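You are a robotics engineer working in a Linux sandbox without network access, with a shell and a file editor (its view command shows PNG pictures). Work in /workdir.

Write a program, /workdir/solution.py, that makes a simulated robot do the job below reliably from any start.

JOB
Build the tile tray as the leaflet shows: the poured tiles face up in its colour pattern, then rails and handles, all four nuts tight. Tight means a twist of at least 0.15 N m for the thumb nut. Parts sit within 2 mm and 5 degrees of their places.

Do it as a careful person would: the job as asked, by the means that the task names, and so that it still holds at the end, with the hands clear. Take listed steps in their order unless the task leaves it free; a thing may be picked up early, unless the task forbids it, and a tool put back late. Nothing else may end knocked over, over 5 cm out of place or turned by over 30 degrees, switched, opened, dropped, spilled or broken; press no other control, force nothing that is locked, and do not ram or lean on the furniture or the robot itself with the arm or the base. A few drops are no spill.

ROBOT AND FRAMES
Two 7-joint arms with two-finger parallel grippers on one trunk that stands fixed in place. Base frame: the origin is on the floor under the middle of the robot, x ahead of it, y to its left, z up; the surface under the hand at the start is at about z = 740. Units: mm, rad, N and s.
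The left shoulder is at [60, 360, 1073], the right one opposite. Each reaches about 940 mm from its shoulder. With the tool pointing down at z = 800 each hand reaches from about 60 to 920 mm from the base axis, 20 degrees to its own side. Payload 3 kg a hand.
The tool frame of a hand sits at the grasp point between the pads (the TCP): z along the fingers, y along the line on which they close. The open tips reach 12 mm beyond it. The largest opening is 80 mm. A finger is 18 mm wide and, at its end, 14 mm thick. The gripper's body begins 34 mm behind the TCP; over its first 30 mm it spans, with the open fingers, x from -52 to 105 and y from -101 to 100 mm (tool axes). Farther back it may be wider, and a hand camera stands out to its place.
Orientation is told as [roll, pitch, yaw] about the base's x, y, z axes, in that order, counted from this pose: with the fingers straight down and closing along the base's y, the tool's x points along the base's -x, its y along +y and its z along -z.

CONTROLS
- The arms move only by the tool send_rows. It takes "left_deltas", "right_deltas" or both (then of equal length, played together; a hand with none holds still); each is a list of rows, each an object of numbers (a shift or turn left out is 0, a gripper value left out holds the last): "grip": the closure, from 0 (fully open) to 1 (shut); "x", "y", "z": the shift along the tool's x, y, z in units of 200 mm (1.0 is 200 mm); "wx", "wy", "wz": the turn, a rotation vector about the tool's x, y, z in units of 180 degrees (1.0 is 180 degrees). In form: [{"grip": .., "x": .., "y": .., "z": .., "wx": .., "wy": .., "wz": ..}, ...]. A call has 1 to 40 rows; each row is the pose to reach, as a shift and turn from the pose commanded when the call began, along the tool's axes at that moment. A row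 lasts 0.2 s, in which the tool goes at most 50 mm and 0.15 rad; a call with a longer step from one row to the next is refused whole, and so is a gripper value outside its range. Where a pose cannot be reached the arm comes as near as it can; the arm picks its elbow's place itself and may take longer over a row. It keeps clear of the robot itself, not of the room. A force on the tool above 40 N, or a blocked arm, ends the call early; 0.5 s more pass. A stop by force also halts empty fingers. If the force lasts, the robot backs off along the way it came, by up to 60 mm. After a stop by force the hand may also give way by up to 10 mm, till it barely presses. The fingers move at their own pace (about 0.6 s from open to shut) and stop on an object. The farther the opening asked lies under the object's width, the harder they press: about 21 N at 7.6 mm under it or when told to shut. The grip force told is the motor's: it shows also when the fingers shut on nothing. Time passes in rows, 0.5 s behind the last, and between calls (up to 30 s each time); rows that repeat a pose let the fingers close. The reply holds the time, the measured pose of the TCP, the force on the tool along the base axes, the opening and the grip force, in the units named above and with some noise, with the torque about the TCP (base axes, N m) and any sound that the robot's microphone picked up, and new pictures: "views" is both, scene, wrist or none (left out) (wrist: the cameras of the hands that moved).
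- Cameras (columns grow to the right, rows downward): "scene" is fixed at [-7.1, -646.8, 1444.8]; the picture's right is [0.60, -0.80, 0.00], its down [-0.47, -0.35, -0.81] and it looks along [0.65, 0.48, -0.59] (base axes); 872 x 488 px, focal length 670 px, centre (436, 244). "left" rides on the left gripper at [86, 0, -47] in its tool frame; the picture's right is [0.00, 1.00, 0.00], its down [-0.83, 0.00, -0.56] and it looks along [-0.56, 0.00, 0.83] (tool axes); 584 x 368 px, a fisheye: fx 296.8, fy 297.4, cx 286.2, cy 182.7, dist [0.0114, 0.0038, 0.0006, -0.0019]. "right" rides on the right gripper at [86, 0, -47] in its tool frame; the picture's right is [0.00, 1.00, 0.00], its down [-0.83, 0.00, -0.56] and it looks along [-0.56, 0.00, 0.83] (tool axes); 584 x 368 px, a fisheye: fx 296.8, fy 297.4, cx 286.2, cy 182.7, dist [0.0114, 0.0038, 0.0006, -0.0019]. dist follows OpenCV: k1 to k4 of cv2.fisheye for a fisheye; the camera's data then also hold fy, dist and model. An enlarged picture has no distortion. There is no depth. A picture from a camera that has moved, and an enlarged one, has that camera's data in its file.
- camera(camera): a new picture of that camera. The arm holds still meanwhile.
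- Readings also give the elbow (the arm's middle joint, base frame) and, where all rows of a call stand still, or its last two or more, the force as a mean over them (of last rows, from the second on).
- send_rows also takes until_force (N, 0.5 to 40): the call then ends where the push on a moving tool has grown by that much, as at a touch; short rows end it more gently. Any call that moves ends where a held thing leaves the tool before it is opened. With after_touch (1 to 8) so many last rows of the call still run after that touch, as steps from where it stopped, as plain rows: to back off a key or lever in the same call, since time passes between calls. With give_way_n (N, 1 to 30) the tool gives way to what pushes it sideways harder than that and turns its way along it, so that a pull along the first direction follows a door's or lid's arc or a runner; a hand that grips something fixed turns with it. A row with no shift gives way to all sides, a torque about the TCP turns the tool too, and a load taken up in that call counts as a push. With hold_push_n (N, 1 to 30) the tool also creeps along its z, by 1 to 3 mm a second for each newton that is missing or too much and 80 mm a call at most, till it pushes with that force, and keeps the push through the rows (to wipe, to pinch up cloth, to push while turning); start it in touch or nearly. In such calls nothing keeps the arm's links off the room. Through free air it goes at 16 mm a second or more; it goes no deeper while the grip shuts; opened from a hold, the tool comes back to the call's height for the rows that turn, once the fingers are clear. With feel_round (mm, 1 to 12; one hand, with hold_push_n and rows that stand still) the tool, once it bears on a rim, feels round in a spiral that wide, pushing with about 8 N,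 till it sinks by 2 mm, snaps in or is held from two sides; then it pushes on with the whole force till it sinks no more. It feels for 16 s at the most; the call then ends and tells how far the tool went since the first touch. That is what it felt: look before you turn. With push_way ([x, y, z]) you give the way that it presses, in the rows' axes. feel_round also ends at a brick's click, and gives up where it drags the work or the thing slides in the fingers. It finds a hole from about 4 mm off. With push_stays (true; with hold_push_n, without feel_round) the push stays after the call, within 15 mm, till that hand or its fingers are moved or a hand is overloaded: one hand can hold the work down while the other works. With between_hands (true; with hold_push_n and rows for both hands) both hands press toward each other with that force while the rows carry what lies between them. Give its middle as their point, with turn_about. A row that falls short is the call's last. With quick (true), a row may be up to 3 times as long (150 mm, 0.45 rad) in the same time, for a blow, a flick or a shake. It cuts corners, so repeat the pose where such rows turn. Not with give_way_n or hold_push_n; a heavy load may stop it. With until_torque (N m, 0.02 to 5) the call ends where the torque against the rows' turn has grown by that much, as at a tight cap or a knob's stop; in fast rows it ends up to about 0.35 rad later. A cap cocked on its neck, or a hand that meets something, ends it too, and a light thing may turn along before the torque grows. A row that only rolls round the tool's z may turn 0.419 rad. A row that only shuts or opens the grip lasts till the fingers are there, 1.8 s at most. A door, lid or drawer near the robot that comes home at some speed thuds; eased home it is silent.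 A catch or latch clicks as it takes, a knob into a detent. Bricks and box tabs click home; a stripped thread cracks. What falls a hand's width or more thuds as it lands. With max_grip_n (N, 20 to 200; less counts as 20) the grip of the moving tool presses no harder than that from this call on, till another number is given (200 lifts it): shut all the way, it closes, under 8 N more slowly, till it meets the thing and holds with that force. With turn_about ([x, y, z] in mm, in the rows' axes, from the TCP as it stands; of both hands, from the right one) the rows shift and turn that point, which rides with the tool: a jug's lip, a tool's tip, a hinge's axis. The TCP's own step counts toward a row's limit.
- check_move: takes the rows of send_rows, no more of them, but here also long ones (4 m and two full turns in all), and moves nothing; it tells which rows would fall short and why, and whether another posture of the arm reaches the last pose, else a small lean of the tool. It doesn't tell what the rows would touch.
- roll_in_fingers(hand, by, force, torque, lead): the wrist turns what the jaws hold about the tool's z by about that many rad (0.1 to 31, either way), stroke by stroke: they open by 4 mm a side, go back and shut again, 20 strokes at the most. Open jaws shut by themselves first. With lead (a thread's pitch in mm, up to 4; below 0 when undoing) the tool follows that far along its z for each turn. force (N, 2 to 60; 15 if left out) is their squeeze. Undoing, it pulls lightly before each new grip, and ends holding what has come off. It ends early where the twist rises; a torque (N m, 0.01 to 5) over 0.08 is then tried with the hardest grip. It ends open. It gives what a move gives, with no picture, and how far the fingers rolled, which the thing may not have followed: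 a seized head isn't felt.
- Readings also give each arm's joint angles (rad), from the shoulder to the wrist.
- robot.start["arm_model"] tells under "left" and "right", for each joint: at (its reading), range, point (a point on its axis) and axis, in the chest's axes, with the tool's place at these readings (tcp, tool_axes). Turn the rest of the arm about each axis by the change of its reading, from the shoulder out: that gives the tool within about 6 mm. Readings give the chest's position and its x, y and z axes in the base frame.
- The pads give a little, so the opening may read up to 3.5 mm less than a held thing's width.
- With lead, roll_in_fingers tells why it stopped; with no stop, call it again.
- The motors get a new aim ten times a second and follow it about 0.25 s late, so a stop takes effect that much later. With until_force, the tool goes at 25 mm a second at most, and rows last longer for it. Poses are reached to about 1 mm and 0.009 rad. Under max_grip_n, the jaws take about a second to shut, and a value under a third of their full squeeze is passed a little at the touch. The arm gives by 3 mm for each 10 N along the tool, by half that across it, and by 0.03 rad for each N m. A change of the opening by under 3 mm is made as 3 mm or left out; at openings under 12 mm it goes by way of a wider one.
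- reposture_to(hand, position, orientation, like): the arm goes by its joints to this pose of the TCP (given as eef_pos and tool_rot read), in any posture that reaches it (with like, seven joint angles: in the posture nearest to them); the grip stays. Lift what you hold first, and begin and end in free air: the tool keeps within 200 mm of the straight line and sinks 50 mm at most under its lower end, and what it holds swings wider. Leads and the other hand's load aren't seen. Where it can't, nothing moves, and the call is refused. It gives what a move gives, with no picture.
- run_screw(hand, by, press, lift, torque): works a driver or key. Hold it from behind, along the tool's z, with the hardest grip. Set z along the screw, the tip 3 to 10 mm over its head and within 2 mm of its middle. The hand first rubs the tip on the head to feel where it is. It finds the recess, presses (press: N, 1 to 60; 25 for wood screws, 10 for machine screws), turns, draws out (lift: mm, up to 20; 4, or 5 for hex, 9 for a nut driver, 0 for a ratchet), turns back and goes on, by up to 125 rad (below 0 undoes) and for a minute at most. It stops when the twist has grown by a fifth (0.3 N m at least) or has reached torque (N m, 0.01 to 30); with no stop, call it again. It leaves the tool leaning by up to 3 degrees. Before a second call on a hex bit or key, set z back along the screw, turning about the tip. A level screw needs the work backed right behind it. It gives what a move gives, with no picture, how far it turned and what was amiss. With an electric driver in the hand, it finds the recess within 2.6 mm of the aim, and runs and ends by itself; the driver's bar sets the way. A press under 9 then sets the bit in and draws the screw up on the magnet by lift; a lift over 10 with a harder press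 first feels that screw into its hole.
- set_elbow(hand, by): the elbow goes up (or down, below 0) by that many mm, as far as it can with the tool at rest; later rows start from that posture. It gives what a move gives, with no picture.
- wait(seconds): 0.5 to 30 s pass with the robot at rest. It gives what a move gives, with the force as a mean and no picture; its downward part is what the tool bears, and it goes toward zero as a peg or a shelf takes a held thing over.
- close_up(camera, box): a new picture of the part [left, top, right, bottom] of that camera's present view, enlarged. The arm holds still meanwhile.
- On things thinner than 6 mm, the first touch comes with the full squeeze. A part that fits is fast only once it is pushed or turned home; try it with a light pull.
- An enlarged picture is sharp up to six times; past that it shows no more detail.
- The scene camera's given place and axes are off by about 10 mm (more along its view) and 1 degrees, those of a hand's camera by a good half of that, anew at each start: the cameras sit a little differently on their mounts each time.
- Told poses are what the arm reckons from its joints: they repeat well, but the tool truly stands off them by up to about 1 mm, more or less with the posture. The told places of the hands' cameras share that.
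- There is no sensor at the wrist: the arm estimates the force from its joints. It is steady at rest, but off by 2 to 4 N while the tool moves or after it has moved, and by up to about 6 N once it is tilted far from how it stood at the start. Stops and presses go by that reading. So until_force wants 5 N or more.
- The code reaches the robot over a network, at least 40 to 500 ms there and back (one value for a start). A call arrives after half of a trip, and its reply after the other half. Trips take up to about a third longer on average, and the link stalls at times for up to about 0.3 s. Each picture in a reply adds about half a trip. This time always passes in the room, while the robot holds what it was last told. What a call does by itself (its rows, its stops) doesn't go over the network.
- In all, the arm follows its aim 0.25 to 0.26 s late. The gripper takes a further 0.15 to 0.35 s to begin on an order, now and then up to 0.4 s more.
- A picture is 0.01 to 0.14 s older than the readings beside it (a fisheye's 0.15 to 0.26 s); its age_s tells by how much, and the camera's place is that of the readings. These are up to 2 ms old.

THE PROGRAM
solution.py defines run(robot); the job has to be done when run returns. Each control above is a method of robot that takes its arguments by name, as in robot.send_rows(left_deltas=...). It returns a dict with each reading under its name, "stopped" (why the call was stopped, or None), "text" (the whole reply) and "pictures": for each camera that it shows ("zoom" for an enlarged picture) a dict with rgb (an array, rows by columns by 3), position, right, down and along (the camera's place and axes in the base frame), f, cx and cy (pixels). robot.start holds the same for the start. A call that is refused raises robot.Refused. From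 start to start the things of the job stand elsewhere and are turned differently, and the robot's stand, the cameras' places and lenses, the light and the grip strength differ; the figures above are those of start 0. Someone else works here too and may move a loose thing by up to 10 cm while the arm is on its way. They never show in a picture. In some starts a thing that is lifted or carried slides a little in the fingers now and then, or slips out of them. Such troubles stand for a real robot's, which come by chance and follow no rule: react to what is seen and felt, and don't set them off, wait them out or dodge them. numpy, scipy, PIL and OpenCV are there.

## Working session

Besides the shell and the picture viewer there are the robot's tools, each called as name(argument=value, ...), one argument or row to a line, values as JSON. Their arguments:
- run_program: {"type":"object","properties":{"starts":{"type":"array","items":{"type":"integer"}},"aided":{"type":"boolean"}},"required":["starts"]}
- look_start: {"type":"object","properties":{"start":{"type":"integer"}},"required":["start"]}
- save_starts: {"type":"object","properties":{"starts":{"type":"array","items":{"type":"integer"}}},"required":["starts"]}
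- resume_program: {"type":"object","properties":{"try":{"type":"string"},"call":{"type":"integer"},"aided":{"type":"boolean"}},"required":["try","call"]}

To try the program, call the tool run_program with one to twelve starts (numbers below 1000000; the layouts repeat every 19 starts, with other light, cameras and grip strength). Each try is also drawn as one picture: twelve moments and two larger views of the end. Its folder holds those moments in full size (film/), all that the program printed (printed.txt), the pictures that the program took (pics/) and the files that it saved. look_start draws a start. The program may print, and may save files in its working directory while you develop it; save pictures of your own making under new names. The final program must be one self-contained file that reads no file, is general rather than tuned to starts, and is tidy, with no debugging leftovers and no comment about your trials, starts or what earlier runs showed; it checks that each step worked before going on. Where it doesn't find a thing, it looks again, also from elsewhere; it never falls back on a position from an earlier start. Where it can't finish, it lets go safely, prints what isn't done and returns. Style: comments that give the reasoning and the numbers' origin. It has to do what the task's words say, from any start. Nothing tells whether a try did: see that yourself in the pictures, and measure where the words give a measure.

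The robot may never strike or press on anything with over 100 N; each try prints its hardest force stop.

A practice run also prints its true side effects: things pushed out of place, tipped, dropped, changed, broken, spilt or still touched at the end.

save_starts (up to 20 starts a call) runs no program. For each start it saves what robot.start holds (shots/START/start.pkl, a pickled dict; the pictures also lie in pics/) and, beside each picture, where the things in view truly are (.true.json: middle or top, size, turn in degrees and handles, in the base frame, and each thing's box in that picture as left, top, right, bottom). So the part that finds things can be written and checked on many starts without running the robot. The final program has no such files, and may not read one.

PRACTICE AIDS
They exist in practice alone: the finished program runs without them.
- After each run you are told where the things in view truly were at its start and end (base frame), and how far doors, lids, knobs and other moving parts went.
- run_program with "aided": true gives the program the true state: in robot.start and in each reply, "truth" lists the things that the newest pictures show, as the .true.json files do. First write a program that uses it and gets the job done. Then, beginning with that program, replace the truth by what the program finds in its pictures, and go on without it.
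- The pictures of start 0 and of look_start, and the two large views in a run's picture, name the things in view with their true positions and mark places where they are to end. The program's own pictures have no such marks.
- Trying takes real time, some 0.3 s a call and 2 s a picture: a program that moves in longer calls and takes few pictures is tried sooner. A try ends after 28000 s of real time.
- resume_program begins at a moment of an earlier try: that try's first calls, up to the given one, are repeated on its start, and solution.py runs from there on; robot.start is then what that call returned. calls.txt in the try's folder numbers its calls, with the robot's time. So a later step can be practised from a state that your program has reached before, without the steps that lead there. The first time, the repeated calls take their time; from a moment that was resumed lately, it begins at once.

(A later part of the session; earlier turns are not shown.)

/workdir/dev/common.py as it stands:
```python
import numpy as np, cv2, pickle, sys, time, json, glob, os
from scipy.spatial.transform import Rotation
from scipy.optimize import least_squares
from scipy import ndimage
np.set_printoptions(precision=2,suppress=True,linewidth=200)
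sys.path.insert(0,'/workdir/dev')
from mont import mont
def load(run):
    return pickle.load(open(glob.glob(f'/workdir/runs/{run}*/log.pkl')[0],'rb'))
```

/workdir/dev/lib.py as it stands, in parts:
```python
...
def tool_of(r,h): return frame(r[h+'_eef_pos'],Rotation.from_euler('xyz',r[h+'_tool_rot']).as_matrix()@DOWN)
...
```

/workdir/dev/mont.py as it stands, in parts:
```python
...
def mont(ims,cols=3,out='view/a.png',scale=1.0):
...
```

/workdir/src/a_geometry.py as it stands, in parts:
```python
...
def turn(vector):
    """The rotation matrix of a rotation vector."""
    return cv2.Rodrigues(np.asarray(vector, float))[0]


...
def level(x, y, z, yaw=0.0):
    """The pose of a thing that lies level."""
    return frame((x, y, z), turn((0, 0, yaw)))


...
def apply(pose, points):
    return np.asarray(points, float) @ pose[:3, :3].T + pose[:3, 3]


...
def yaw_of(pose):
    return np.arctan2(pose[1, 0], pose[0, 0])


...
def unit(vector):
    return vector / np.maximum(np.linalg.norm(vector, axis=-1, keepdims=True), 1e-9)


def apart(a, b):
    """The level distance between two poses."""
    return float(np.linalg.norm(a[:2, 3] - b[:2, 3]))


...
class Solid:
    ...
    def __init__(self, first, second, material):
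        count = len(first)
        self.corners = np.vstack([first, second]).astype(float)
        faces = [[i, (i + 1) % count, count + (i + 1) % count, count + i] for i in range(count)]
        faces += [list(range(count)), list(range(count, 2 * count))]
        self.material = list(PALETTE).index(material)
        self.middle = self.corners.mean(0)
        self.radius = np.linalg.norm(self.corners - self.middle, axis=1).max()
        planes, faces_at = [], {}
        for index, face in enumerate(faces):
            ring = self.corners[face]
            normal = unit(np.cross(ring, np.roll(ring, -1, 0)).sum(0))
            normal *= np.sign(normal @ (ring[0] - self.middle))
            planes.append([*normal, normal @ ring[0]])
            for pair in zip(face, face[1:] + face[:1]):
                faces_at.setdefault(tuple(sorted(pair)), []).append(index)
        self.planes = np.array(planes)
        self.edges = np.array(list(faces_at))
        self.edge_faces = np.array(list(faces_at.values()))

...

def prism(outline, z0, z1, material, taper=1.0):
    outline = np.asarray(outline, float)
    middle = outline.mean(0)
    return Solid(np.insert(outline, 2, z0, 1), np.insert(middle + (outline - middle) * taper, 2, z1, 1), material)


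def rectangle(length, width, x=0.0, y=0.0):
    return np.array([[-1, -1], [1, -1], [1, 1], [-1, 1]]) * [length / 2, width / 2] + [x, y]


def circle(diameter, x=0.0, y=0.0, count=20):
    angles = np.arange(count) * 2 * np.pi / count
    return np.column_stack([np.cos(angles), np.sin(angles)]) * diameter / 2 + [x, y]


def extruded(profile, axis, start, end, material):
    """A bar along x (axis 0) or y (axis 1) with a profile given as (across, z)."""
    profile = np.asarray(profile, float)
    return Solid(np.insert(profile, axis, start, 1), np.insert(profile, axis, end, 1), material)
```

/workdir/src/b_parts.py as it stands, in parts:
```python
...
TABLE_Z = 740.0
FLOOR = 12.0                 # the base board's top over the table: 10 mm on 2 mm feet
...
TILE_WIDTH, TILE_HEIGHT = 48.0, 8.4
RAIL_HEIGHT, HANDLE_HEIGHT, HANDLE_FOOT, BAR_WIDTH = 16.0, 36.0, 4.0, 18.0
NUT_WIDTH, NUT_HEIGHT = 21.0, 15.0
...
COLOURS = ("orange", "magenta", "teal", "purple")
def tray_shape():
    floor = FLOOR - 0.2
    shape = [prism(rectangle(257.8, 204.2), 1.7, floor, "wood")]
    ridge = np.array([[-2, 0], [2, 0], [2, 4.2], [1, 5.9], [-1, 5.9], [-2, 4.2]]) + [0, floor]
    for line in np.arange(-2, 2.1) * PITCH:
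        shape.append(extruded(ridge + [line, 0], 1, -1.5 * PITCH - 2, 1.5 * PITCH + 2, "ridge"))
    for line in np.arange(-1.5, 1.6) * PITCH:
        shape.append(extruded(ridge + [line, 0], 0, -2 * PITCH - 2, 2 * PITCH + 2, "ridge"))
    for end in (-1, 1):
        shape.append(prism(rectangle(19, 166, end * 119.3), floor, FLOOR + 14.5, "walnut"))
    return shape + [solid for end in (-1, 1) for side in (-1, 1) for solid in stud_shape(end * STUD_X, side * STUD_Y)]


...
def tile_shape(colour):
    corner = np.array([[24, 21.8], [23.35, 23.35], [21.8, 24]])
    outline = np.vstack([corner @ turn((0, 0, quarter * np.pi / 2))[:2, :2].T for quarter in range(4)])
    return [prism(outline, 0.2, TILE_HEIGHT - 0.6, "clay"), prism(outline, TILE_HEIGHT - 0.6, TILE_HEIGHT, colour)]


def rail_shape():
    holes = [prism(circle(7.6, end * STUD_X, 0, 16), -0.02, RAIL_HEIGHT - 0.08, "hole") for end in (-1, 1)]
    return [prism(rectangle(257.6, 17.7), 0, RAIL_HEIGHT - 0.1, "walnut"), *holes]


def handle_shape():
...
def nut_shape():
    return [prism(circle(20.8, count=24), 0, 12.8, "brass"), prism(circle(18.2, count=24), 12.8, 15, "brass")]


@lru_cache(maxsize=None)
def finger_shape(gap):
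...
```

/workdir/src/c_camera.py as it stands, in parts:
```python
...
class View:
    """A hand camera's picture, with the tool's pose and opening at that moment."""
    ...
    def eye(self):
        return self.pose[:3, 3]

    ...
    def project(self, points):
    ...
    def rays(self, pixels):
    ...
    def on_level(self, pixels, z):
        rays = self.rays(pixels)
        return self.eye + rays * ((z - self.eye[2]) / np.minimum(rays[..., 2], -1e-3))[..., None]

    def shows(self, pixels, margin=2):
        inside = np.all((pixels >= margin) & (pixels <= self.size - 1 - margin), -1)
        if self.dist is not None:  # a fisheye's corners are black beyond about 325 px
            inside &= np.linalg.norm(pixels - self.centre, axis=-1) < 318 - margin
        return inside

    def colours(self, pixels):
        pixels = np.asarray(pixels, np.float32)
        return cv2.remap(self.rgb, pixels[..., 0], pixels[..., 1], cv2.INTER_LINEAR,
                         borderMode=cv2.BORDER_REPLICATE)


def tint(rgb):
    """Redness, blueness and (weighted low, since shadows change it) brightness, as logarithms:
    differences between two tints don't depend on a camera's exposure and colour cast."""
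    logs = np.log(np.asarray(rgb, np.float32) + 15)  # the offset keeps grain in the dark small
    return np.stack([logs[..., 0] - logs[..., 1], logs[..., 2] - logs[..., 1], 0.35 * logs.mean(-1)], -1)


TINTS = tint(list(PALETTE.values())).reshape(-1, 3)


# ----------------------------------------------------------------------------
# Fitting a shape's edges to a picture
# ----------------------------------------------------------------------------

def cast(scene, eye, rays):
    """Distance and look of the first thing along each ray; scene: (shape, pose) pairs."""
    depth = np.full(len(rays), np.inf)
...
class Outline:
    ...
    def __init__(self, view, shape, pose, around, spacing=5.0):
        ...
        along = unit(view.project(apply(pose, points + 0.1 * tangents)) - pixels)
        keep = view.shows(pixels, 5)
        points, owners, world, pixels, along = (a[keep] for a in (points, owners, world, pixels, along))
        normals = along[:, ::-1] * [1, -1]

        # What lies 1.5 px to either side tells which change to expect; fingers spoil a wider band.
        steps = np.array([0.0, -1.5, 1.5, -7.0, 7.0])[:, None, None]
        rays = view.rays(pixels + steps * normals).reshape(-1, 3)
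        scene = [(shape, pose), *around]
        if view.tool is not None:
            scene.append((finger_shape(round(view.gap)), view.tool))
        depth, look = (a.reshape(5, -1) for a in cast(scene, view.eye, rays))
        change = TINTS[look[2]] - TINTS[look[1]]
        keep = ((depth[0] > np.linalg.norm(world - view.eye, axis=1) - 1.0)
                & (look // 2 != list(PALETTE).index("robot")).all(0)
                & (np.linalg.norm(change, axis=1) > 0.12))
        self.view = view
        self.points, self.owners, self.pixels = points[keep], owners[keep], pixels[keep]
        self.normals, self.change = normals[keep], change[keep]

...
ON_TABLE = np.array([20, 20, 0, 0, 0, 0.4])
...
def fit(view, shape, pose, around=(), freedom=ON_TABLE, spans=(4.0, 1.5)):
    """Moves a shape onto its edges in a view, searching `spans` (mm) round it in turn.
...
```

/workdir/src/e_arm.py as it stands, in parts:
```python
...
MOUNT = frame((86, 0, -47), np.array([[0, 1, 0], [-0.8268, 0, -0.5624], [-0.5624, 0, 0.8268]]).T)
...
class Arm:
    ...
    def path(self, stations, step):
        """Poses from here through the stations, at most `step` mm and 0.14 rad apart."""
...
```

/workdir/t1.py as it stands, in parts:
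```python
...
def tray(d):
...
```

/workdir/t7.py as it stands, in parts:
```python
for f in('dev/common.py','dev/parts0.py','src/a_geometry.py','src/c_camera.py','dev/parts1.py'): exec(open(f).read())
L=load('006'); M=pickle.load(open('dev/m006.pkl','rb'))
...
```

View /workdir/view/a.png

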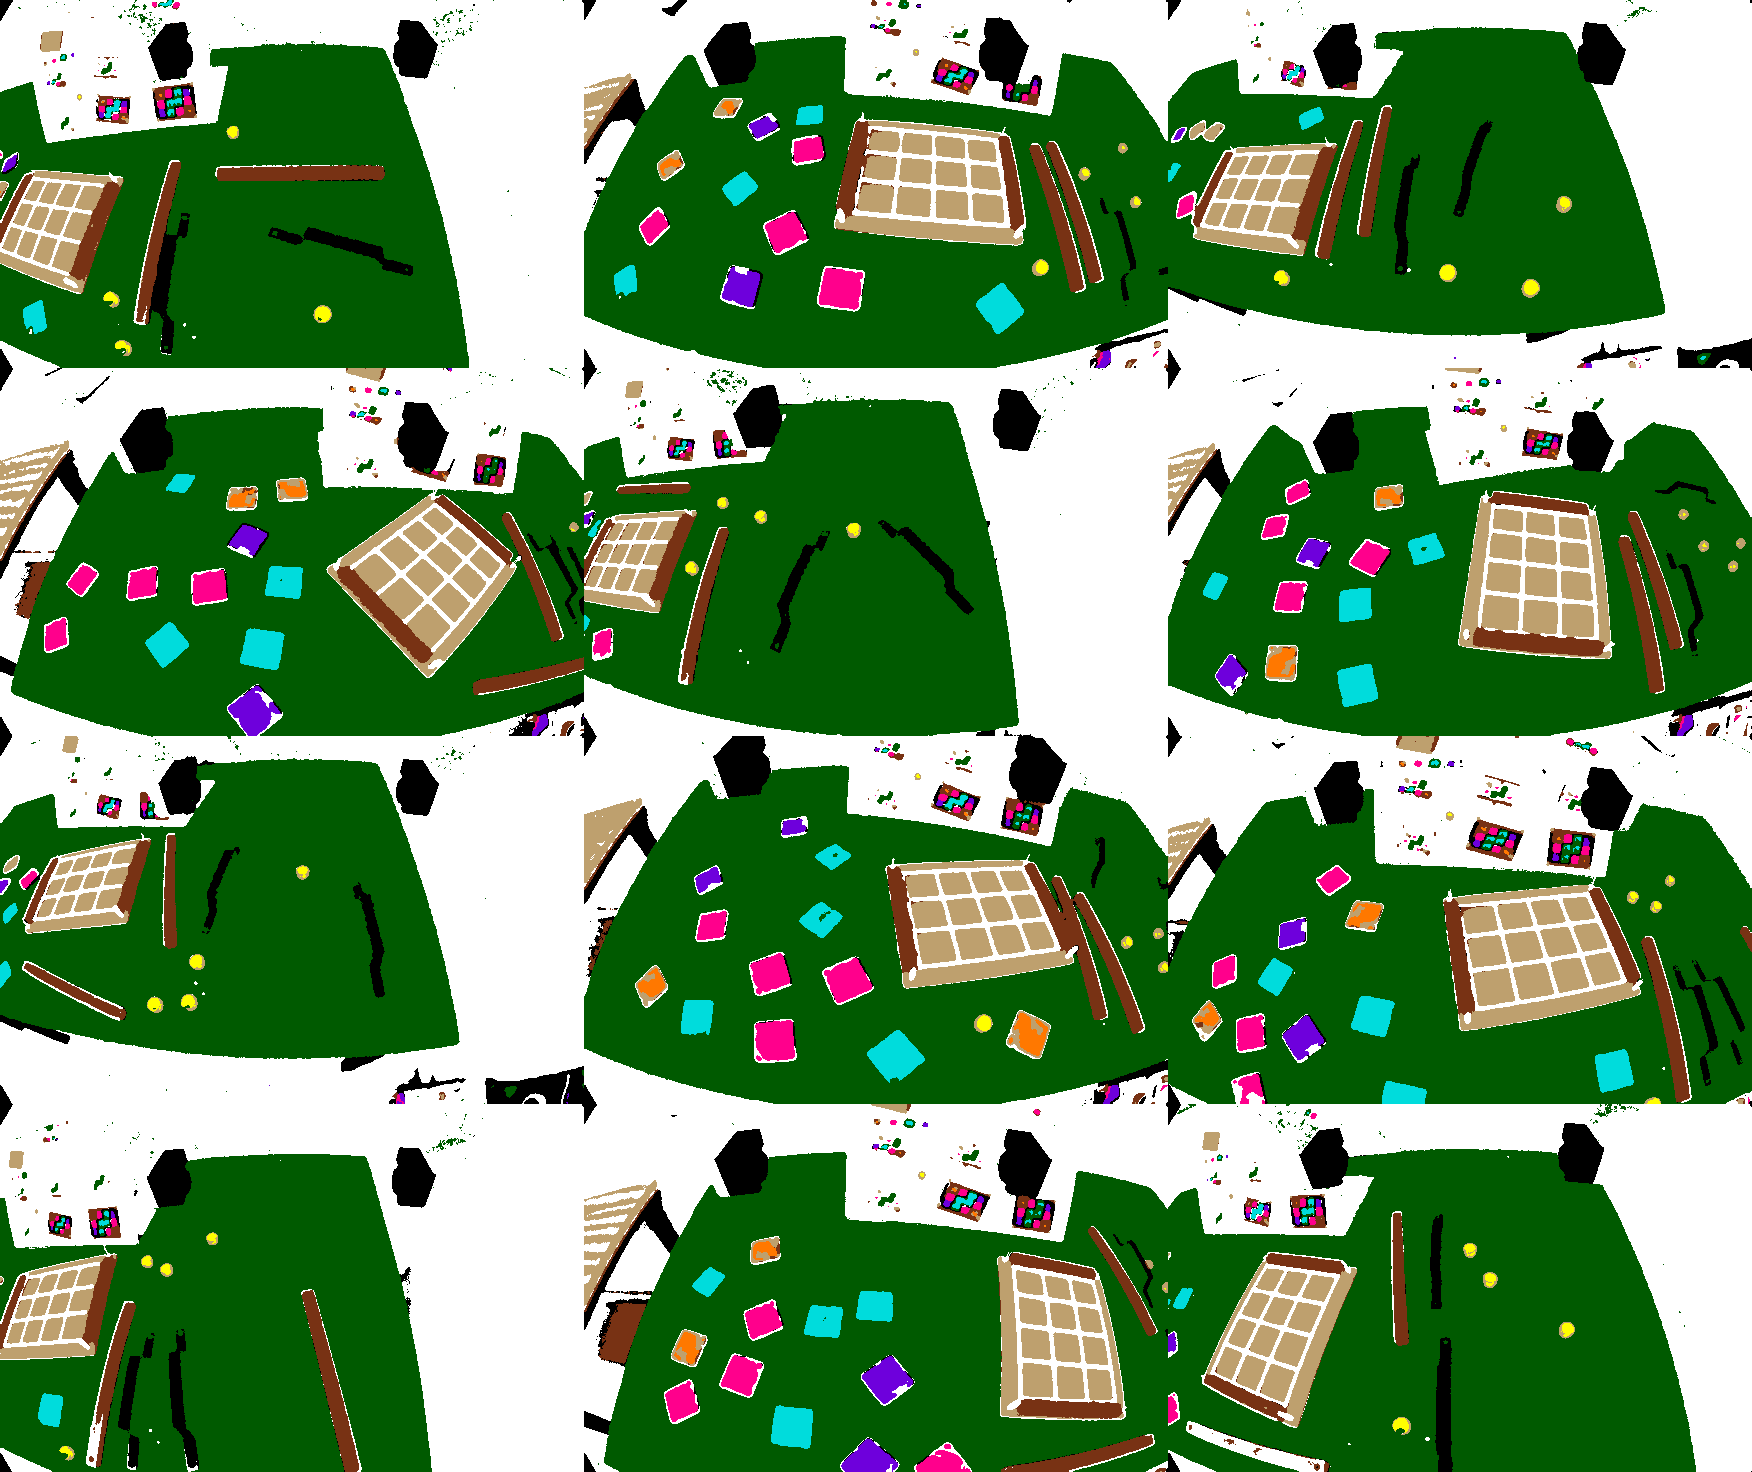

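```bash
cd /workdir && cat > src/0_head.py <<'E'
"""Builds the poured tile tray."""

import itertools
from functools import cached_property, lru_cache

import cv2
import numpy as np
from scipy import ndimage
from scipy.optimize import least_squares
from scipy.spatial.transform import Rotation

# Typical colours of each material as the hand cameras show them: facing up, in shade, and
# further ones such as pale marbling or glare. Only their ratios to the table's are used.
PALETTE = {
    "table": ((105, 135, 108), (105, 135, 108), (45, 60, 46), (70, 92, 72), (165, 188, 162)),
    "wood": ((185, 148, 92), (125, 103, 52)),
    "white": ((193, 190, 175), (150, 147, 130), (125, 122, 115)),
    "walnut": ((125, 88, 64), (62, 48, 34)),
    "strap": ((58, 56, 54), (32, 33, 30), (80, 78, 76)),
    "brass": ((215, 172, 62), (110, 95, 25), (240, 215, 110)),
    "orange": ((215, 130, 60), (215, 130, 60), (160, 85, 35)),
    "magenta": ((190, 65, 110), (190, 65, 110), (205, 130, 155), (120, 30, 65)),
    "teal": ((55, 145, 148), (55, 145, 148), (125, 180, 178), (25, 85, 90)),
    "purple": ((110, 72, 150), (110, 72, 150), (150, 125, 175), (60, 40, 100)),
    # These only serve to predict edges: no pixel is sorted under them.
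    "steel": ((175, 172, 162), (175, 172, 162)),
    "hole": ((25, 17, 12), (25, 17, 12)),
    "paper": ((200, 195, 180), (200, 195, 180)),
    "robot": ((60, 60, 60), (60, 60, 60)),
}
MATERIAL = {name: number for number, name in enumerate(PALETTE)}
E
python3 - <<'E'
s=open('src/a_geometry.py').read()
s=s.replace('list(PALETTE).index(material)','MATERIAL[material]')
s=s.replace('''

def prism(''','''
    def top(self, pose, spots, margin):
        """The height of the solid, grown by `margin`, over level spots (-inf beside it)."""
        normals = self.planes[:, :3] @ pose[:3, :3].T
        sideways = np.linalg.norm(normals[:, :2], axis=1)
        room = self.planes[:, 3] + normals @ pose[:3, 3] + margin * sideways - spots @ normals[:, :2].T
        rise = np.where(np.abs(normals[:, 2]) < 1e-6, 1e-6, normals[:, 2])
        top, bottom = (room / rise)[:, rise > 0].min(1), (room / rise)[:, rise < 0].max(1)
        return np.where(top >= bottom, top, -np.inf)


def prism(''')
open('src/a_geometry.py','w').write(s)
s=open('src/b_parts.py').read()
s=s.replace('"ridge"))','"white"))').replace('"clay")','"white")')
i=s.index('@lru_cache')
s=s[:i]+'''def leaflet_shape(lean):
    """The sheet, 420 x 300 mm, with the room above its stand's foot, which reaches 195 mm back.
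    The origin is the middle of its lower edge, y points backwards."""
    return [extruded([[0, 0], [195, 0], [195, 5], [300 * np.sin(lean), 300 * np.cos(lean)]], 0, -210, 210, "paper")]


@lru_cache(maxsize=None)
def finger_shape(gap):
    """What the hand hides from its own camera, in the tool's frame and a little oversize."""
    shape = [prism(rectangle(90, 210), -90, -31, "robot")]
    for side in (-1, 1):
        for profile in ([[0, 12.3], [15, 12.3], [15, -7], [0, -7]], [[8, -3], [15, -3], [28, -20], [28, -40], [8, -40]]):
            shape.append(extruded((np.array(profile) + [gap / 2, 0]) * [side, 1], 0, -11, 11, "robot"))
    return shape


SHAPES = {"tray": tray_shape(), "rail": rail_shape(), "handle": handle_shape(), "nut": nut_shape(),
          "leaflet": leaflet_shape(np.radians(25)), **{colour: tile_shape(colour) for colour in COLOURS}}
'''
open('src/b_parts.py','w').write(s)
s=open('src/c_camera.py').read()
s=s.replace('''TINTS = tint(list(PALETTE.values())).reshape(-1, 3)''','''TINTS = tint([colours[:2] for colours in PALETTE.values()]).reshape(-1, 3)
SORTED = [(MATERIAL[name], colour) for name in list(PALETTE)[:MATERIAL["steel"]] for colour in PALETTE[name]]
TABLE_TINT = np.array([-0.16, -0.18, 1.67])  # the hand cameras' casts move it by about 0.05''')
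s=s.replace('''                         borderMode=cv2.BORDER_REPLICATE)
''','''                         borderMode=cv2.BORDER_REPLICATE)

    @cached_property
    def materials(self):
        """For each pixel the material with the nearest typical colour."""
        tints = tint(cv2.GaussianBlur(self.rgb, (0, 0), 0.8))
        samples, table = tints[::4, ::4].reshape(-1, 3), TABLE_TINT
        for _ in range(3):
            near = np.linalg.norm((samples - table)[:, :2], axis=1) < 0.12
            if near.mean() > 0.05:
                table = np.median(samples[near], 0)
        numbers, colours = zip(*SORTED)
        typical = (tint(colours) - tint(colours[0]) + table).astype(np.float32)
        return np.array(numbers)[(2 * tints @ typical.T - (typical ** 2).sum(1)).argmax(-1)]

    @property
    def fingers(self):
        return finger_shape(round(self.gap)), self.tool
''')
s=s.replace('''        scene = [(shape, pose), *around]
        if view.tool is not None:
            scene.append((finger_shape(round(view.gap)), view.tool))
''','''        scene = [(shape, pose), *around, view.fingers]
''').replace('list(PALETTE).index("robot")','MATERIAL["robot"]')
open('src/c_camera.py','w').write(s)
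E
cat > src/d_table.py <<'E'


# ----------------------------------------------------------------------------
# Finding things
# ----------------------------------------------------------------------------

def ringed(z, length, width, x=0.0, ring=7.0):
    """A top face, and with a negative weight the band round it."""
    inner, outer = length * width, (length + 2 * ring) * (width + 2 * ring)
    against = 0.5 / (outer - inner)
    return [(z, rectangle(length, width, x), 1 + against * inner),
            (z, rectangle(length + 2 * ring, width + 2 * ring, x), -against * outer)]


# What a thing looks like from above: (height, outline, weight) patches, and the yaws to try (degrees).
TEMPLATES = {
    "tray": (ringed(FLOOR, 258, 204, ring=12), range(0, 180, 4)),
    "leaflet": ([(0, rectangle(410, 20, 0, 12), 1.0), (0, rectangle(410, 14, 0, -9), -0.7),
                 (0, rectangle(14, 12, -224, 2), -0.3), (0, rectangle(14, 12, 224, 2), -0.3)], range(-136, -43, 2)),
    "rail": (ringed(RAIL_HEIGHT, 258, 18, ring=9), range(0, 180, 2)),
    "handle": ([(z, outline, weight * share)
                for share, *face in ((0.5, HANDLE_HEIGHT, 100, 18), (0.25, HANDLE_FOOT, 42, 18, 81),
                                     (0.25, HANDLE_FOOT, 42, 18, -81))
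                for z, outline, weight in ringed(*face)], range(0, 180, 3)),
    "nut": (ringed(NUT_HEIGHT - 1, 17, 17, ring=9), [0]),
    **{colour: (ringed(TILE_HEIGHT, TILE_WIDTH, TILE_WIDTH), range(0, 90, 6)) for colour in COLOURS},
}
# The materials that speak for a thing: its own first, then those that blur and glare turn it into.
MARKS = {
    "tray": {"wood": 1, "walnut": 1, "orange": 1, "white": 0.6, "magenta": 0.8, "teal": 0.8, "purple": 0.8},
    "leaflet": {"white": 1},
    "rail": {"walnut": 1, "white": 0.6, "wood": 0.6},
    "handle": {"strap": 1, "white": 0.5},
    "nut": {"brass": 1, "wood": 0.6, "orange": 0.5},
    "orange": {"orange": 1, "wood": 0.8, "walnut": 0.5, "white": 0.3},
    **{colour: {colour: 1, "white": 0.3} for colour in ("magenta", "teal", "purple")},
}
CELL = 3.0  # mm, of the plans in which templates are matched


@lru_cache(maxsize=None)
def kernels(kind, degrees):
    """A template turned by a yaw, as one correlation kernel for each height."""
    patches = TEMPLATES[kind][0]
    turned = [outline @ turn((0, 0, np.radians(degrees)))[:2, :2].T / CELL for _, outline, _ in patches]
    half = np.ceil(np.abs(np.vstack(turned)).max(0)).astype(int) + 1
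    layers = {}
    for (z, _, weight), outline in zip(patches, turned):
        fine = np.zeros((2 * half[::-1] + 1) * 4, np.float32)
        cv2.fillConvexPoly(fine, np.round((outline + half + 0.5) * 4 - 0.5).astype(np.int32), 1)
        patch = cv2.resize(fine, None, fx=0.25, fy=0.25, interpolation=cv2.INTER_AREA)
        layers[z] = layers.get(z, 0) + patch * (weight / patch.sum())
    return layers


def plan(views, masks, low, high, z):
    """The mean of the views' masks, drawn from above at one height. NaN marks hidden pixels."""
    x, y = np.meshgrid(np.arange(low[0], high[0], CELL), np.arange(low[1], high[1], CELL))
    total, count = np.zeros((2, *x.shape), np.float32)
    for view, mask in zip(views, masks):
        pixels = view.project(np.stack([x, y, np.full_like(x, z)], -1)).astype(np.float32)
        values = cv2.remap(mask.astype(np.float32), pixels[..., 0], pixels[..., 1], cv2.INTER_LINEAR)
        seen = view.shows(pixels) & ~np.isnan(values)
        total += np.where(seen, values, 0)
        count += seen
    return total / np.maximum(count, 1)


def matches(views, masks, kind, least):
    """Poses on the table at which a thing's template scores at least so much, the best first."""
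    patches, yaws = TEMPLATES[kind]
    spots = np.vstack([view.on_level(np.argwhere(mask[::3, ::3] > 0.55)[:, ::-1] * 3, TABLE_Z + patches[0][0])
                       for view, mask in zip(views, masks)])[:, :2]
    if len(spots) < 4:
        return []
    low, high = spots.min(0) - 30, spots.max(0) + 30
    plans = {z: plan(views, masks, low, high, TABLE_Z + z) for z in kernels(kind, 0)}
    if plans[patches[0][0]].sum() * CELL ** 2 < least * cv2.contourArea(patches[0][1].astype(np.float32)):
        return []
    best, best_yaw = np.zeros((2, *plans[patches[0][0]].shape))
    for yaw in yaws:
        score = sum(cv2.filter2D(plans[z], -1, kernel, borderType=cv2.BORDER_CONSTANT)
                    for z, kernel in kernels(kind, yaw).items())
        best_yaw[score > best] = yaw
        best = np.maximum(best, score)
    peaks = np.argwhere((best >= least) & (best == ndimage.maximum_filter(best, 7)))
    return [level(*(low + CELL * peak[::-1]), TABLE_Z, np.radians(best_yaw[tuple(peak)]))
            for peak in sorted(peaks, key=lambda peak: -best[tuple(peak)])[:12]]


def face_points(kind):
    """Points spread over a thing's top faces."""
    steps = np.linspace(-0.8, 0.8, 5)
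    return np.array([[*(outline.mean(0) + (outline[2] - outline.mean(0)) * (a, b)), z]
                     for z, outline, weight in TEMPLATES[kind][0] if weight > 0 for a in steps for b in steps])


def marked(view, kind):
    """For each pixel how much it speaks for a kind of thing."""
    return np.array([MARKS[kind].get(name, 0.0) for name in PALETTE], np.float32)[view.materials]


class Thing:
    def __init__(self, kind, pose, freedom=ON_TABLE):
        self.kind, self.pose, self.freedom = kind, pose, freedom

    @property
    def body(self):
        return SHAPES[self.kind], self.pose


class Table:
    """What is known to stand on the table, kept up to date from pictures."""

    def __init__(self):
        self.outline = self.tray = self.leaflet = None
        self.loose = []
        self.built = {}  # for each filled place of the tray, its part's pose in the tray's frame

    def bodies(self, *without):
        things = [thing for thing in (self.tray, self.leaflet, *self.loose) if thing and thing not in without]
        parts = [(SHAPES[place.kind], self.tray.pose @ pose) for place, pose in self.built.items() if place not in without]
        return [thing.body for thing in things] + parts

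    def inside(self, spots):
        """How far inside the table's edge these spots lie."""
        inward = unit(np.roll(self.outline, -1, 0) - self.outline)[:, ::-1] * [-1, 1]
        return (np.asarray(spots)[..., :2] @ inward.T - (self.outline * inward).sum(1)).min(-1)

    def expected(self, view, bodies):
        """The material that each pixel should show; "paper" also stands for all beyond the table."""
        width, height = view.size
        pixels = np.stack(np.meshgrid(np.arange(1, width + 2, 3), np.arange(1, height + 2, 3)), -1)
        materials = cast([*bodies, view.fingers], view.eye, view.rays(pixels).reshape(-1, 3))[1] // 2
        materials = materials.reshape(pixels.shape[:2])
        if self.outline is not None:
            materials[(materials == 0) & (self.inside(view.on_level(pixels, TABLE_Z + 8)) < -8)] = MATERIAL["paper"]
        return materials

    @staticmethod
    def enlarged(view, coarse, grow=1):
        """A mask made from `expected`, grown by some of its cells and brought to the picture's size."""
        coarse = ndimage.maximum_filter(coarse, 2 * grow + 1)
        return coarse.repeat(3, 0).repeat(3, 1)[:view.size[1], :view.size[0]]

    def open_masks(self, views, masks):
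        """The masks, unknown behind the fingers and nothing beyond the table."""
        for view, mask in zip(views, masks):
            expected = self.expected(view, [])
            mask = mask * ~self.enlarged(view, expected == MATERIAL["paper"], 0)
            yield np.where(self.enlarged(view, expected == MATERIAL["robot"]), np.nan, mask)

    def find_outline(self, views):
        """The table's edge: the hull of the largest green patch."""
        self.outline, low, high = None, np.array([200, -1000]), np.array([1300, 1000])
        masks = list(self.open_masks(views, [view.materials == MATERIAL["table"] for view in views]))
        green = cv2.morphologyEx((plan(views, masks, low, high, TABLE_Z) > 0.6).astype(np.uint8),
                                 cv2.MORPH_OPEN, np.ones((7, 7), np.uint8))
        patches, count = ndimage.label(green)
        if count:
            cells = np.argwhere(patches == 1 + np.bincount(patches[patches > 0] - 1).argmax())[:, ::-1]
            self.outline = low + CELL * cv2.convexHull(cells.astype(np.int32))[:, 0]

    def find_large(self, views, kind):
        """The tray or the leaflet, fitted in the view that has its middle most squarely before it."""
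        masks = list(self.open_masks(views, [marked(view, kind) for view in views]))
        for pose in matches(views, masks, kind, 0.4)[:4]:
            view = max(views, key=lambda view: (view.eye[2] - TABLE_Z) / np.linalg.norm(view.eye - pose[:3, 3]))
            pose, support = fit(view, SHAPES[kind], pose, spans=(14, 8, 4, 2))
            if support > (0.5 if kind == "tray" else 0.25):
                return Thing(kind, pose)
        return None

    def heights(self, spots, margin, bodies):
        """The highest of the bodies, each grown sideways by `margin`, over each spot."""
        heights = np.full(len(spots), TABLE_Z)
        low, high = spots.min(0), spots.max(0)
        for shape, pose in bodies:
            for solid in shape:
                corners = apply(pose, solid.corners)[:, :2]
                first, last = corners.min(0) - margin, corners.max(0) + margin
                if (first < high).all() and (last > low).all():
                    near = np.flatnonzero(((spots > first) & (spots < last)).all(1))
                    heights[near] = np.maximum(heights[near], solid.top(pose, spots[near], margin))
        return heights

    def sight(self, view, thing, around):
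        """The share of a thing's top that a view should show, and how much that part looks like it."""
        points = apply(thing.pose, face_points(thing.kind))
        pixels, distances = view.project(points), np.linalg.norm(points - view.eye, axis=1)
        depth = cast([*around, thing.body, view.fingers], view.eye, unit(points - view.eye))[0]
        shown = view.shows(pixels, 4) & (depth > distances - 4)
        if not shown.any():
            return 0.0, 0.0
        columns, rows = pixels[shown].round().astype(int).T
        return shown.mean(), marked(view, thing.kind)[rows, columns].mean()

    def confirm(self, view, thing, spans):
        """Refits a thing; tells whether edges and colour bear it out there."""
        around = self.bodies(thing)
        pose, support = fit(view, *thing.body, around, thing.freedom, spans)
        shown, likeness = self.sight(view, Thing(thing.kind, pose), around)
        # A nut's flanks mirror the table, so much of its outline never shows.
        if shown < 0.3 or likeness < 0.4 or support < (0.25 if thing.kind == "nut" else 0.55):
            return False
        thing.pose, thing.support = pose, support
        return True

    def observe(self, view):
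        """Follows the loose parts that a view shows, drops those that are gone and adds new ones."""
        for thing in list(self.loose):
            shown, _ = self.sight(view, thing, self.bodies(thing))
            if shown > 0.35 and not self.confirm(view, thing, (5, 2)) and shown > 0.75:
                self.loose.remove(thing)
        expected = self.expected(view, self.bodies())
        for kind in ("rail", "handle", *COLOURS, "nut"):
            tried = []
            while True:
                # On the bare table all of a kind's marks count, on other things only its own material.
                own = MATERIAL[next(iter(MARKS[kind]))]
                mask = np.where(self.enlarged(view, expected != 0), view.materials == own, marked(view, kind))
                mask *= ~self.enlarged(view, np.isin(expected, (own, MATERIAL["paper"], MATERIAL["robot"])))
                found = False
                for pose in matches([view], [mask], kind, 0.35):
                    if all(apart(pose, other) > 12 for other in tried):
                        tried.append(pose)
                        found |= self.add(view, Thing(kind, pose))
                if not found:
                    break
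                expected = self.expected(view, self.bodies())

    def add(self, view, thing):
        """Takes up a matched thing if a fit bears it out, on the table or lying on something."""
        spots = apply(thing.pose, face_points(thing.kind))[:, :2]
        if np.mean(self.heights(spots, 0, [other.body for other in self.loose if other.kind == thing.kind]) > TABLE_Z) > 0.5:
            return False
        if self.sight(view, thing, [])[0] < 0.7 or not self.confirm(view, thing, (9, 4, 2)):
            return False
        self.loose.append(thing)
        return True
E
cat > dev/sv.py <<'E'
from lib import *
def truth(layout):
    seen={}
    for f in glob.glob(f'/workdir/shots/{layout}/pics/*.true.json'):
        d=json.load(open(f))
        for t in (d if isinstance(d,list) else d['things']): seen[(t['name'],tuple(t['centre']))]=t
    return list(seen.values())
COL={'orange':(0,140,255),'magenta':(160,0,255),'teal':(220,220,0),'purple':(220,0,120),'rail':(20,60,140),'handle':(0,0,0),'nut':(0,220,255),'tray':(110,170,210),'leaflet':(200,200,200)}
def chart(tb,res=2.5,extra=()):
    im=np.full((int(900/res),int(1500/res),3),255,np.uint8)
    def P(p): p=np.asarray(p); return np.round(np.column_stack([(800-p[:,1])/res,(1180-p[:,0])/res])).astype(np.int32)
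    cv2.fillPoly(im,[P(tb.outline)],(150,200,150))
    for s in(1,-1): cv2.circle(im,tuple(P([[60,360*s]])[0]),int(790/res),(100,100,255),1)
    for t in [tb.leaflet,tb.tray,*tb.loose]:
        if t is None: continue
        pts=apply(t.pose,np.vstack([s.corners for s in SHAPES[t.kind]]))
        cv2.fillPoly(im,[cv2.convexHull(P(pts))],COL[t.kind])
    for k,p in extra:
        pts=apply(p,np.vstack([s.corners for s in SHAPES[k]])); cv2.polylines(im,[cv2.convexHull(P(pts))],True,(0,0,255),1)
    return im
def counts(tb): return ' '.join(str(sum(t.kind==k for t in tb.loose)) for k in (*COLOURS,'rail','handle','nut'))
E
cat > t2.py <<'E'
import sys; sys.path.insert(0,'dev')
from sv import *
ims=[]
for s in range(95,105):
    log=load(f'007_start{s}'); t0=time.time()
    vs=[View(pics[h],tool_of(r,h),MOUNT,80) for tag,r,pics in log[1:] for h in('left','right')]
    vs=[vs[i] for i in(0,1,4,5)]
    tb=Table(); tb.find_outline(vs); t1=time.time(); tb.tray=tb.find_large(vs,'tray'); tb.leaflet=tb.find_large(vs,'leaflet'); t2=time.time()
    out=[]
    for v in vs: tb.observe(v); out.append(counts(tb))
    print(s,tb.tray and tb.tray.pose[:2,3],tb.leaflet and tb.leaflet.pose[:2,3],out,'%.1f %.1f %.1f'%(t1-t0,t2-t1,time.time()-t2))
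    ims.append(chart(tb))
mont(ims,3)
E
python3 t2.py
```

```text
95 [637.4   23.72] [838.82 -40.77] ['2 4 2 1 2 0 3', '2 4 1 1 2 2 4', '2 4 3 2 2 2 4', '2 4 3 2 3 2 4'] 0.3 0.9 4.8
96 [735.98  82.76] [915.57  27.56] ['0 4 2 2 2 1 4', '0 4 1 2 2 2 5', '2 4 3 2 2 2 5', '2 4 2 2 2 2 5'] 0.3 0.9 4.8
97 [702.52 -45.67] [990.25 103.33] ['0 4 2 1 1 0 1', '0 4 2 1 2 1 4', '2 4 4 2 2 2 4', '2 4 4 2 2 2 4'] 0.3 1.0 4.6
98 [697.85 -47.66] None ['2 4 3 2 3 0 0', '2 4 3 2 3 2 3', '2 4 4 2 3 2 4', '2 4 4 2 3 2 4'] 0.3 0.8 5.9
99 [691.79  73.72] [937.19 113.04] ['1 4 4 1 1 0 2', '1 4 4 2 1 1 4', '2 4 4 2 2 1 4', '2 4 4 2 2 2 5'] 0.3 0.9 6.3
100 [690.9   51.16] [892.18 115.12] ['2 2 3 2 2 1 2', '2 2 3 2 2 1 3', '2 4 4 2 2 2 4', '2 4 3 2 2 2 4'] 0.3 0.9 5.8
101 [801.72  14.66] [1003.2   110.85] ['1 3 4 2 7 0 2', '1 3 4 2 3 1 3', '2 4 4 2 2 1 4', '2 4 3 2 2 2 4'] 0.3 0.9 5.6
102 None [1162.02 -463.21] ['5 4 4 1 5 0 7', '3 4 3 1 3 0 12', '9 4 4 2 2 1 23', '2 4 3 2 2 2 17'] 0.3 1.0 10.6
103 [677.28  52.77] [834.26 113.43] ['2 4 4 2 1 1 4', '2 4 3 2 2 2 4', '2 4 4 2 2 2 4', '2 4 3 2 2 2 4'] 0.3 0.9 5.2
104 [ 645.58 -102.91] [852.75  17.94] ['2 4 4 2 2 0 0', '2 4 4 2 2 2 2', '2 4 4 2 2 2 2', '2 4 4 2 2 2 4'] 0.3 0.8 4.5
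```

```bash
cd /workdir && cat > t2.py <<'E'
import sys; sys.path.insert(0,'dev')
from sv import *
ims=[]
for s in range(95,105):
    log=load(f'007_start{s}'); t0=time.time()
    vs=[View(pics[h],tool_of(r,h),MOUNT,80) for tag,r,pics in log[1:] for h in('left','right')]
    vs=[vs[i] for i in(0,1,4,5)]
    tb=Table(); tb.find_outline(vs)
    for kind in('tray','leaflet'):
        masks=list(tb.open_masks(vs,[marked(v,kind) for v in vs]))
        ms=matches(vs,masks,kind,0.3)[:3]
        for j,p in enumerate(ms[:2]):
            res=[fit(v,SHAPES[kind],p,spans=(14,8,4,2)) for v in vs]
            print(s,kind,p[:2,3],round(np.degrees(yaw_of(p))),[(q[:2,3].round().tolist(),round(np.degrees(yaw_of(q))),round(su,2)) for q,su in res] if j==0 else '')
    if s in(97,98,102):
        ims.append(cv2.cvtColor((plan(vs,masks,(300,-700),(1300,800),740)*255).astype(np.uint8).T[::-1,::-1],cv2.COLOR_GRAY2BGR))
mont(ims,3)
E
python3 t2.py
```

```text
95 tray [637.46  22.27] 84 [([635.0, 27.0], 85, 0.84), ([638.0, 30.0], 85, 0.81), ([637.0, 24.0], 85, 0.92), ([641.0, 31.0], 86, 0.89)]
95 tray [628.46 -91.73] 88 
95 leaflet [839.63 -46.08] -88 [([836.0, -51.0], -87, 1.0), ([839.0, -41.0], -87, 1.0), ([840.0, -53.0], -87, 0.71), ([845.0, -43.0], -87, 0.73)]
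95 leaflet [998.63 340.92] -136 
96 tray [727.76  72.63] 80 [([736.0, 82.0], 83, 0.74), ([727.0, 82.0], 84, 0.76), ([736.0, 83.0], 84, 0.81), ([724.0, 79.0], 84, 0.82)]
96 tray [718.76   6.63] 88 
96 leaflet [907.34  27.39] -96 [([907.0, 27.0], -96, 0.0), ([907.0, 27.0], -96, 0.0), ([916.0, 28.0], -96, 0.8), ([901.0, 23.0], -96, 0.75)]
96 leaflet [1174.34 -386.61] -88 
97 tray [699.88 -37.03] 88 [([699.0, -35.0], 89, 0.75), ([703.0, -46.0], 89, 0.94), ([703.0, -39.0], 89, 0.87), ([703.0, -47.0], 89, 0.84)]
97 tray [699.88 -82.03] 88 
97 leaflet [968.06  -8.19] -102 [([968.0, -8.0], -102, 0.0), ([968.0, -8.0], -102, 0.0), ([968.0, -3.0], -102, 0.9), ([967.0, -13.0], -102, 0.69)]
97 leaflet [992.06 102.81] -102 
98 tray [685.87 -41.06] 128 [([687.0, -41.0], 128, 0.82), ([698.0, -48.0], 127, 0.96), ([687.0, -47.0], 127, 0.83), ([697.0, -48.0], 127, 0.93)]
98 tray [694.87 -53.06] 128 
98 leaflet [874.37 -97.73] -90 [([874.0, -98.0], -90, 0.0), ([874.0, -98.0], -90, 0.0), ([869.0, -96.0], -89, 0.75), ([878.0, -99.0], -89, 0.76)]
98 leaflet [871.37 -67.73] -90 
99 tray [691.85  71.05] 88 [([694.0, 69.0], 90, 0.54), ([706.0, 72.0], 90, 0.84), ([692.0, 74.0], 90, 0.78), ([710.0, 78.0], 90, 0.82)]
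99 tray [691.85 -24.95] 92 
99 leaflet [1204.54 -381.86] -90 [([1205.0, -382.0], -90, 0.0), ([1205.0, -382.0], -90, 0.0), ([1195.0, -382.0], -89, 0.44), ([1203.0, -377.0], -90, 0.76)]
99 leaflet [1204.54 -360.86] -92 
100 tray [692.08  51.94] 172 [([690.0, 55.0], 172, 0.72), ([689.0, 46.0], 172, 0.93), ([691.0, 51.0], 172, 0.75), ([690.0, 41.0], 172, 0.83)]
100 tray [650.08 -38.06] 88 
100 leaflet [1177.68 -382.76] -88 [([1178.0, -383.0], -88, 0.0), ([1178.0, -383.0], -88, 0.0), ([1177.0, -390.0], -92, 0.44), ([1176.0, -383.0], -89, 0.7)]
100 leaflet [919.68  -1.76] -76 
101 tray [798.76  16.47] 96 [([802.0, 10.0], 96, 0.71), ([798.0, 18.0], 95, 0.81), ([802.0, 15.0], 95, 0.6), ([802.0, 19.0], 96, 0.84)]
101 tray [798.76  -4.53] 96 
101 leaflet [1003.9   113.86] -100 [([1004.0, 114.0], -100, 0.0), ([1004.0, 114.0], -100, 0.0), ([1003.0, 111.0], -99, 0.62), ([998.0, 115.0], -99, 0.56)]
101 leaflet [1000.9    98.86] -100 
102 tray [718.67   9.97] 96 [([733.0, -3.0], 95, 0.58), ([720.0, 14.0], 96, 0.84), ([730.0, 7.0], 96, 0.36), ([724.0, 15.0], 96, 0.83)]
102 tray [724.67 -38.03] 96 
102 leaflet [1168.25 -411.7 ] -90 [([1168.0, -412.0], -90, 0.0), ([1168.0, -412.0], -90, 0.0), ([1199.0, -411.0], -90, 0.64), ([1163.0, -411.0], -91, 0.68)]
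102 leaflet [1168.25 -375.7 ] -92 
103 tray [673.66  52.08] 100 [([673.0, 53.0], 98, 0.79), ([674.0, 49.0], 98, 0.61), ([677.0, 53.0], 98, 0.9), ([680.0, 43.0], 99, 0.69)]
103 tray [1018.66   58.08] 88 
103 leaflet [830.74 111.1 ] -94 [([829.0, 112.0], -94, 1.0), ([826.0, 112.0], -93, 0.85), ([834.0, 113.0], -94, 0.83), ([833.0, 105.0], -93, 0.84)]
103 leaflet [953.74 435.1 ] -128 
104 tray [ 653.48 -109.4 ] 172 [([639.0, -117.0], 170, 0.84), ([646.0, -103.0], 170, 0.94), ([637.0, -115.0], 170, 0.87), ([645.0, -104.0], 170, 0.94)]
104 tray [566.48 -97.4 ] 172 
104 leaflet [855.5   20.02] -96 [([855.0, 20.0], -96, 0.0), ([858.0, 31.0], -96, 1.0), ([853.0, 18.0], -97, 0.81), ([857.0, 28.0], -96, 0.73)]
104 leaflet [1002.5   362.02] -134 
```

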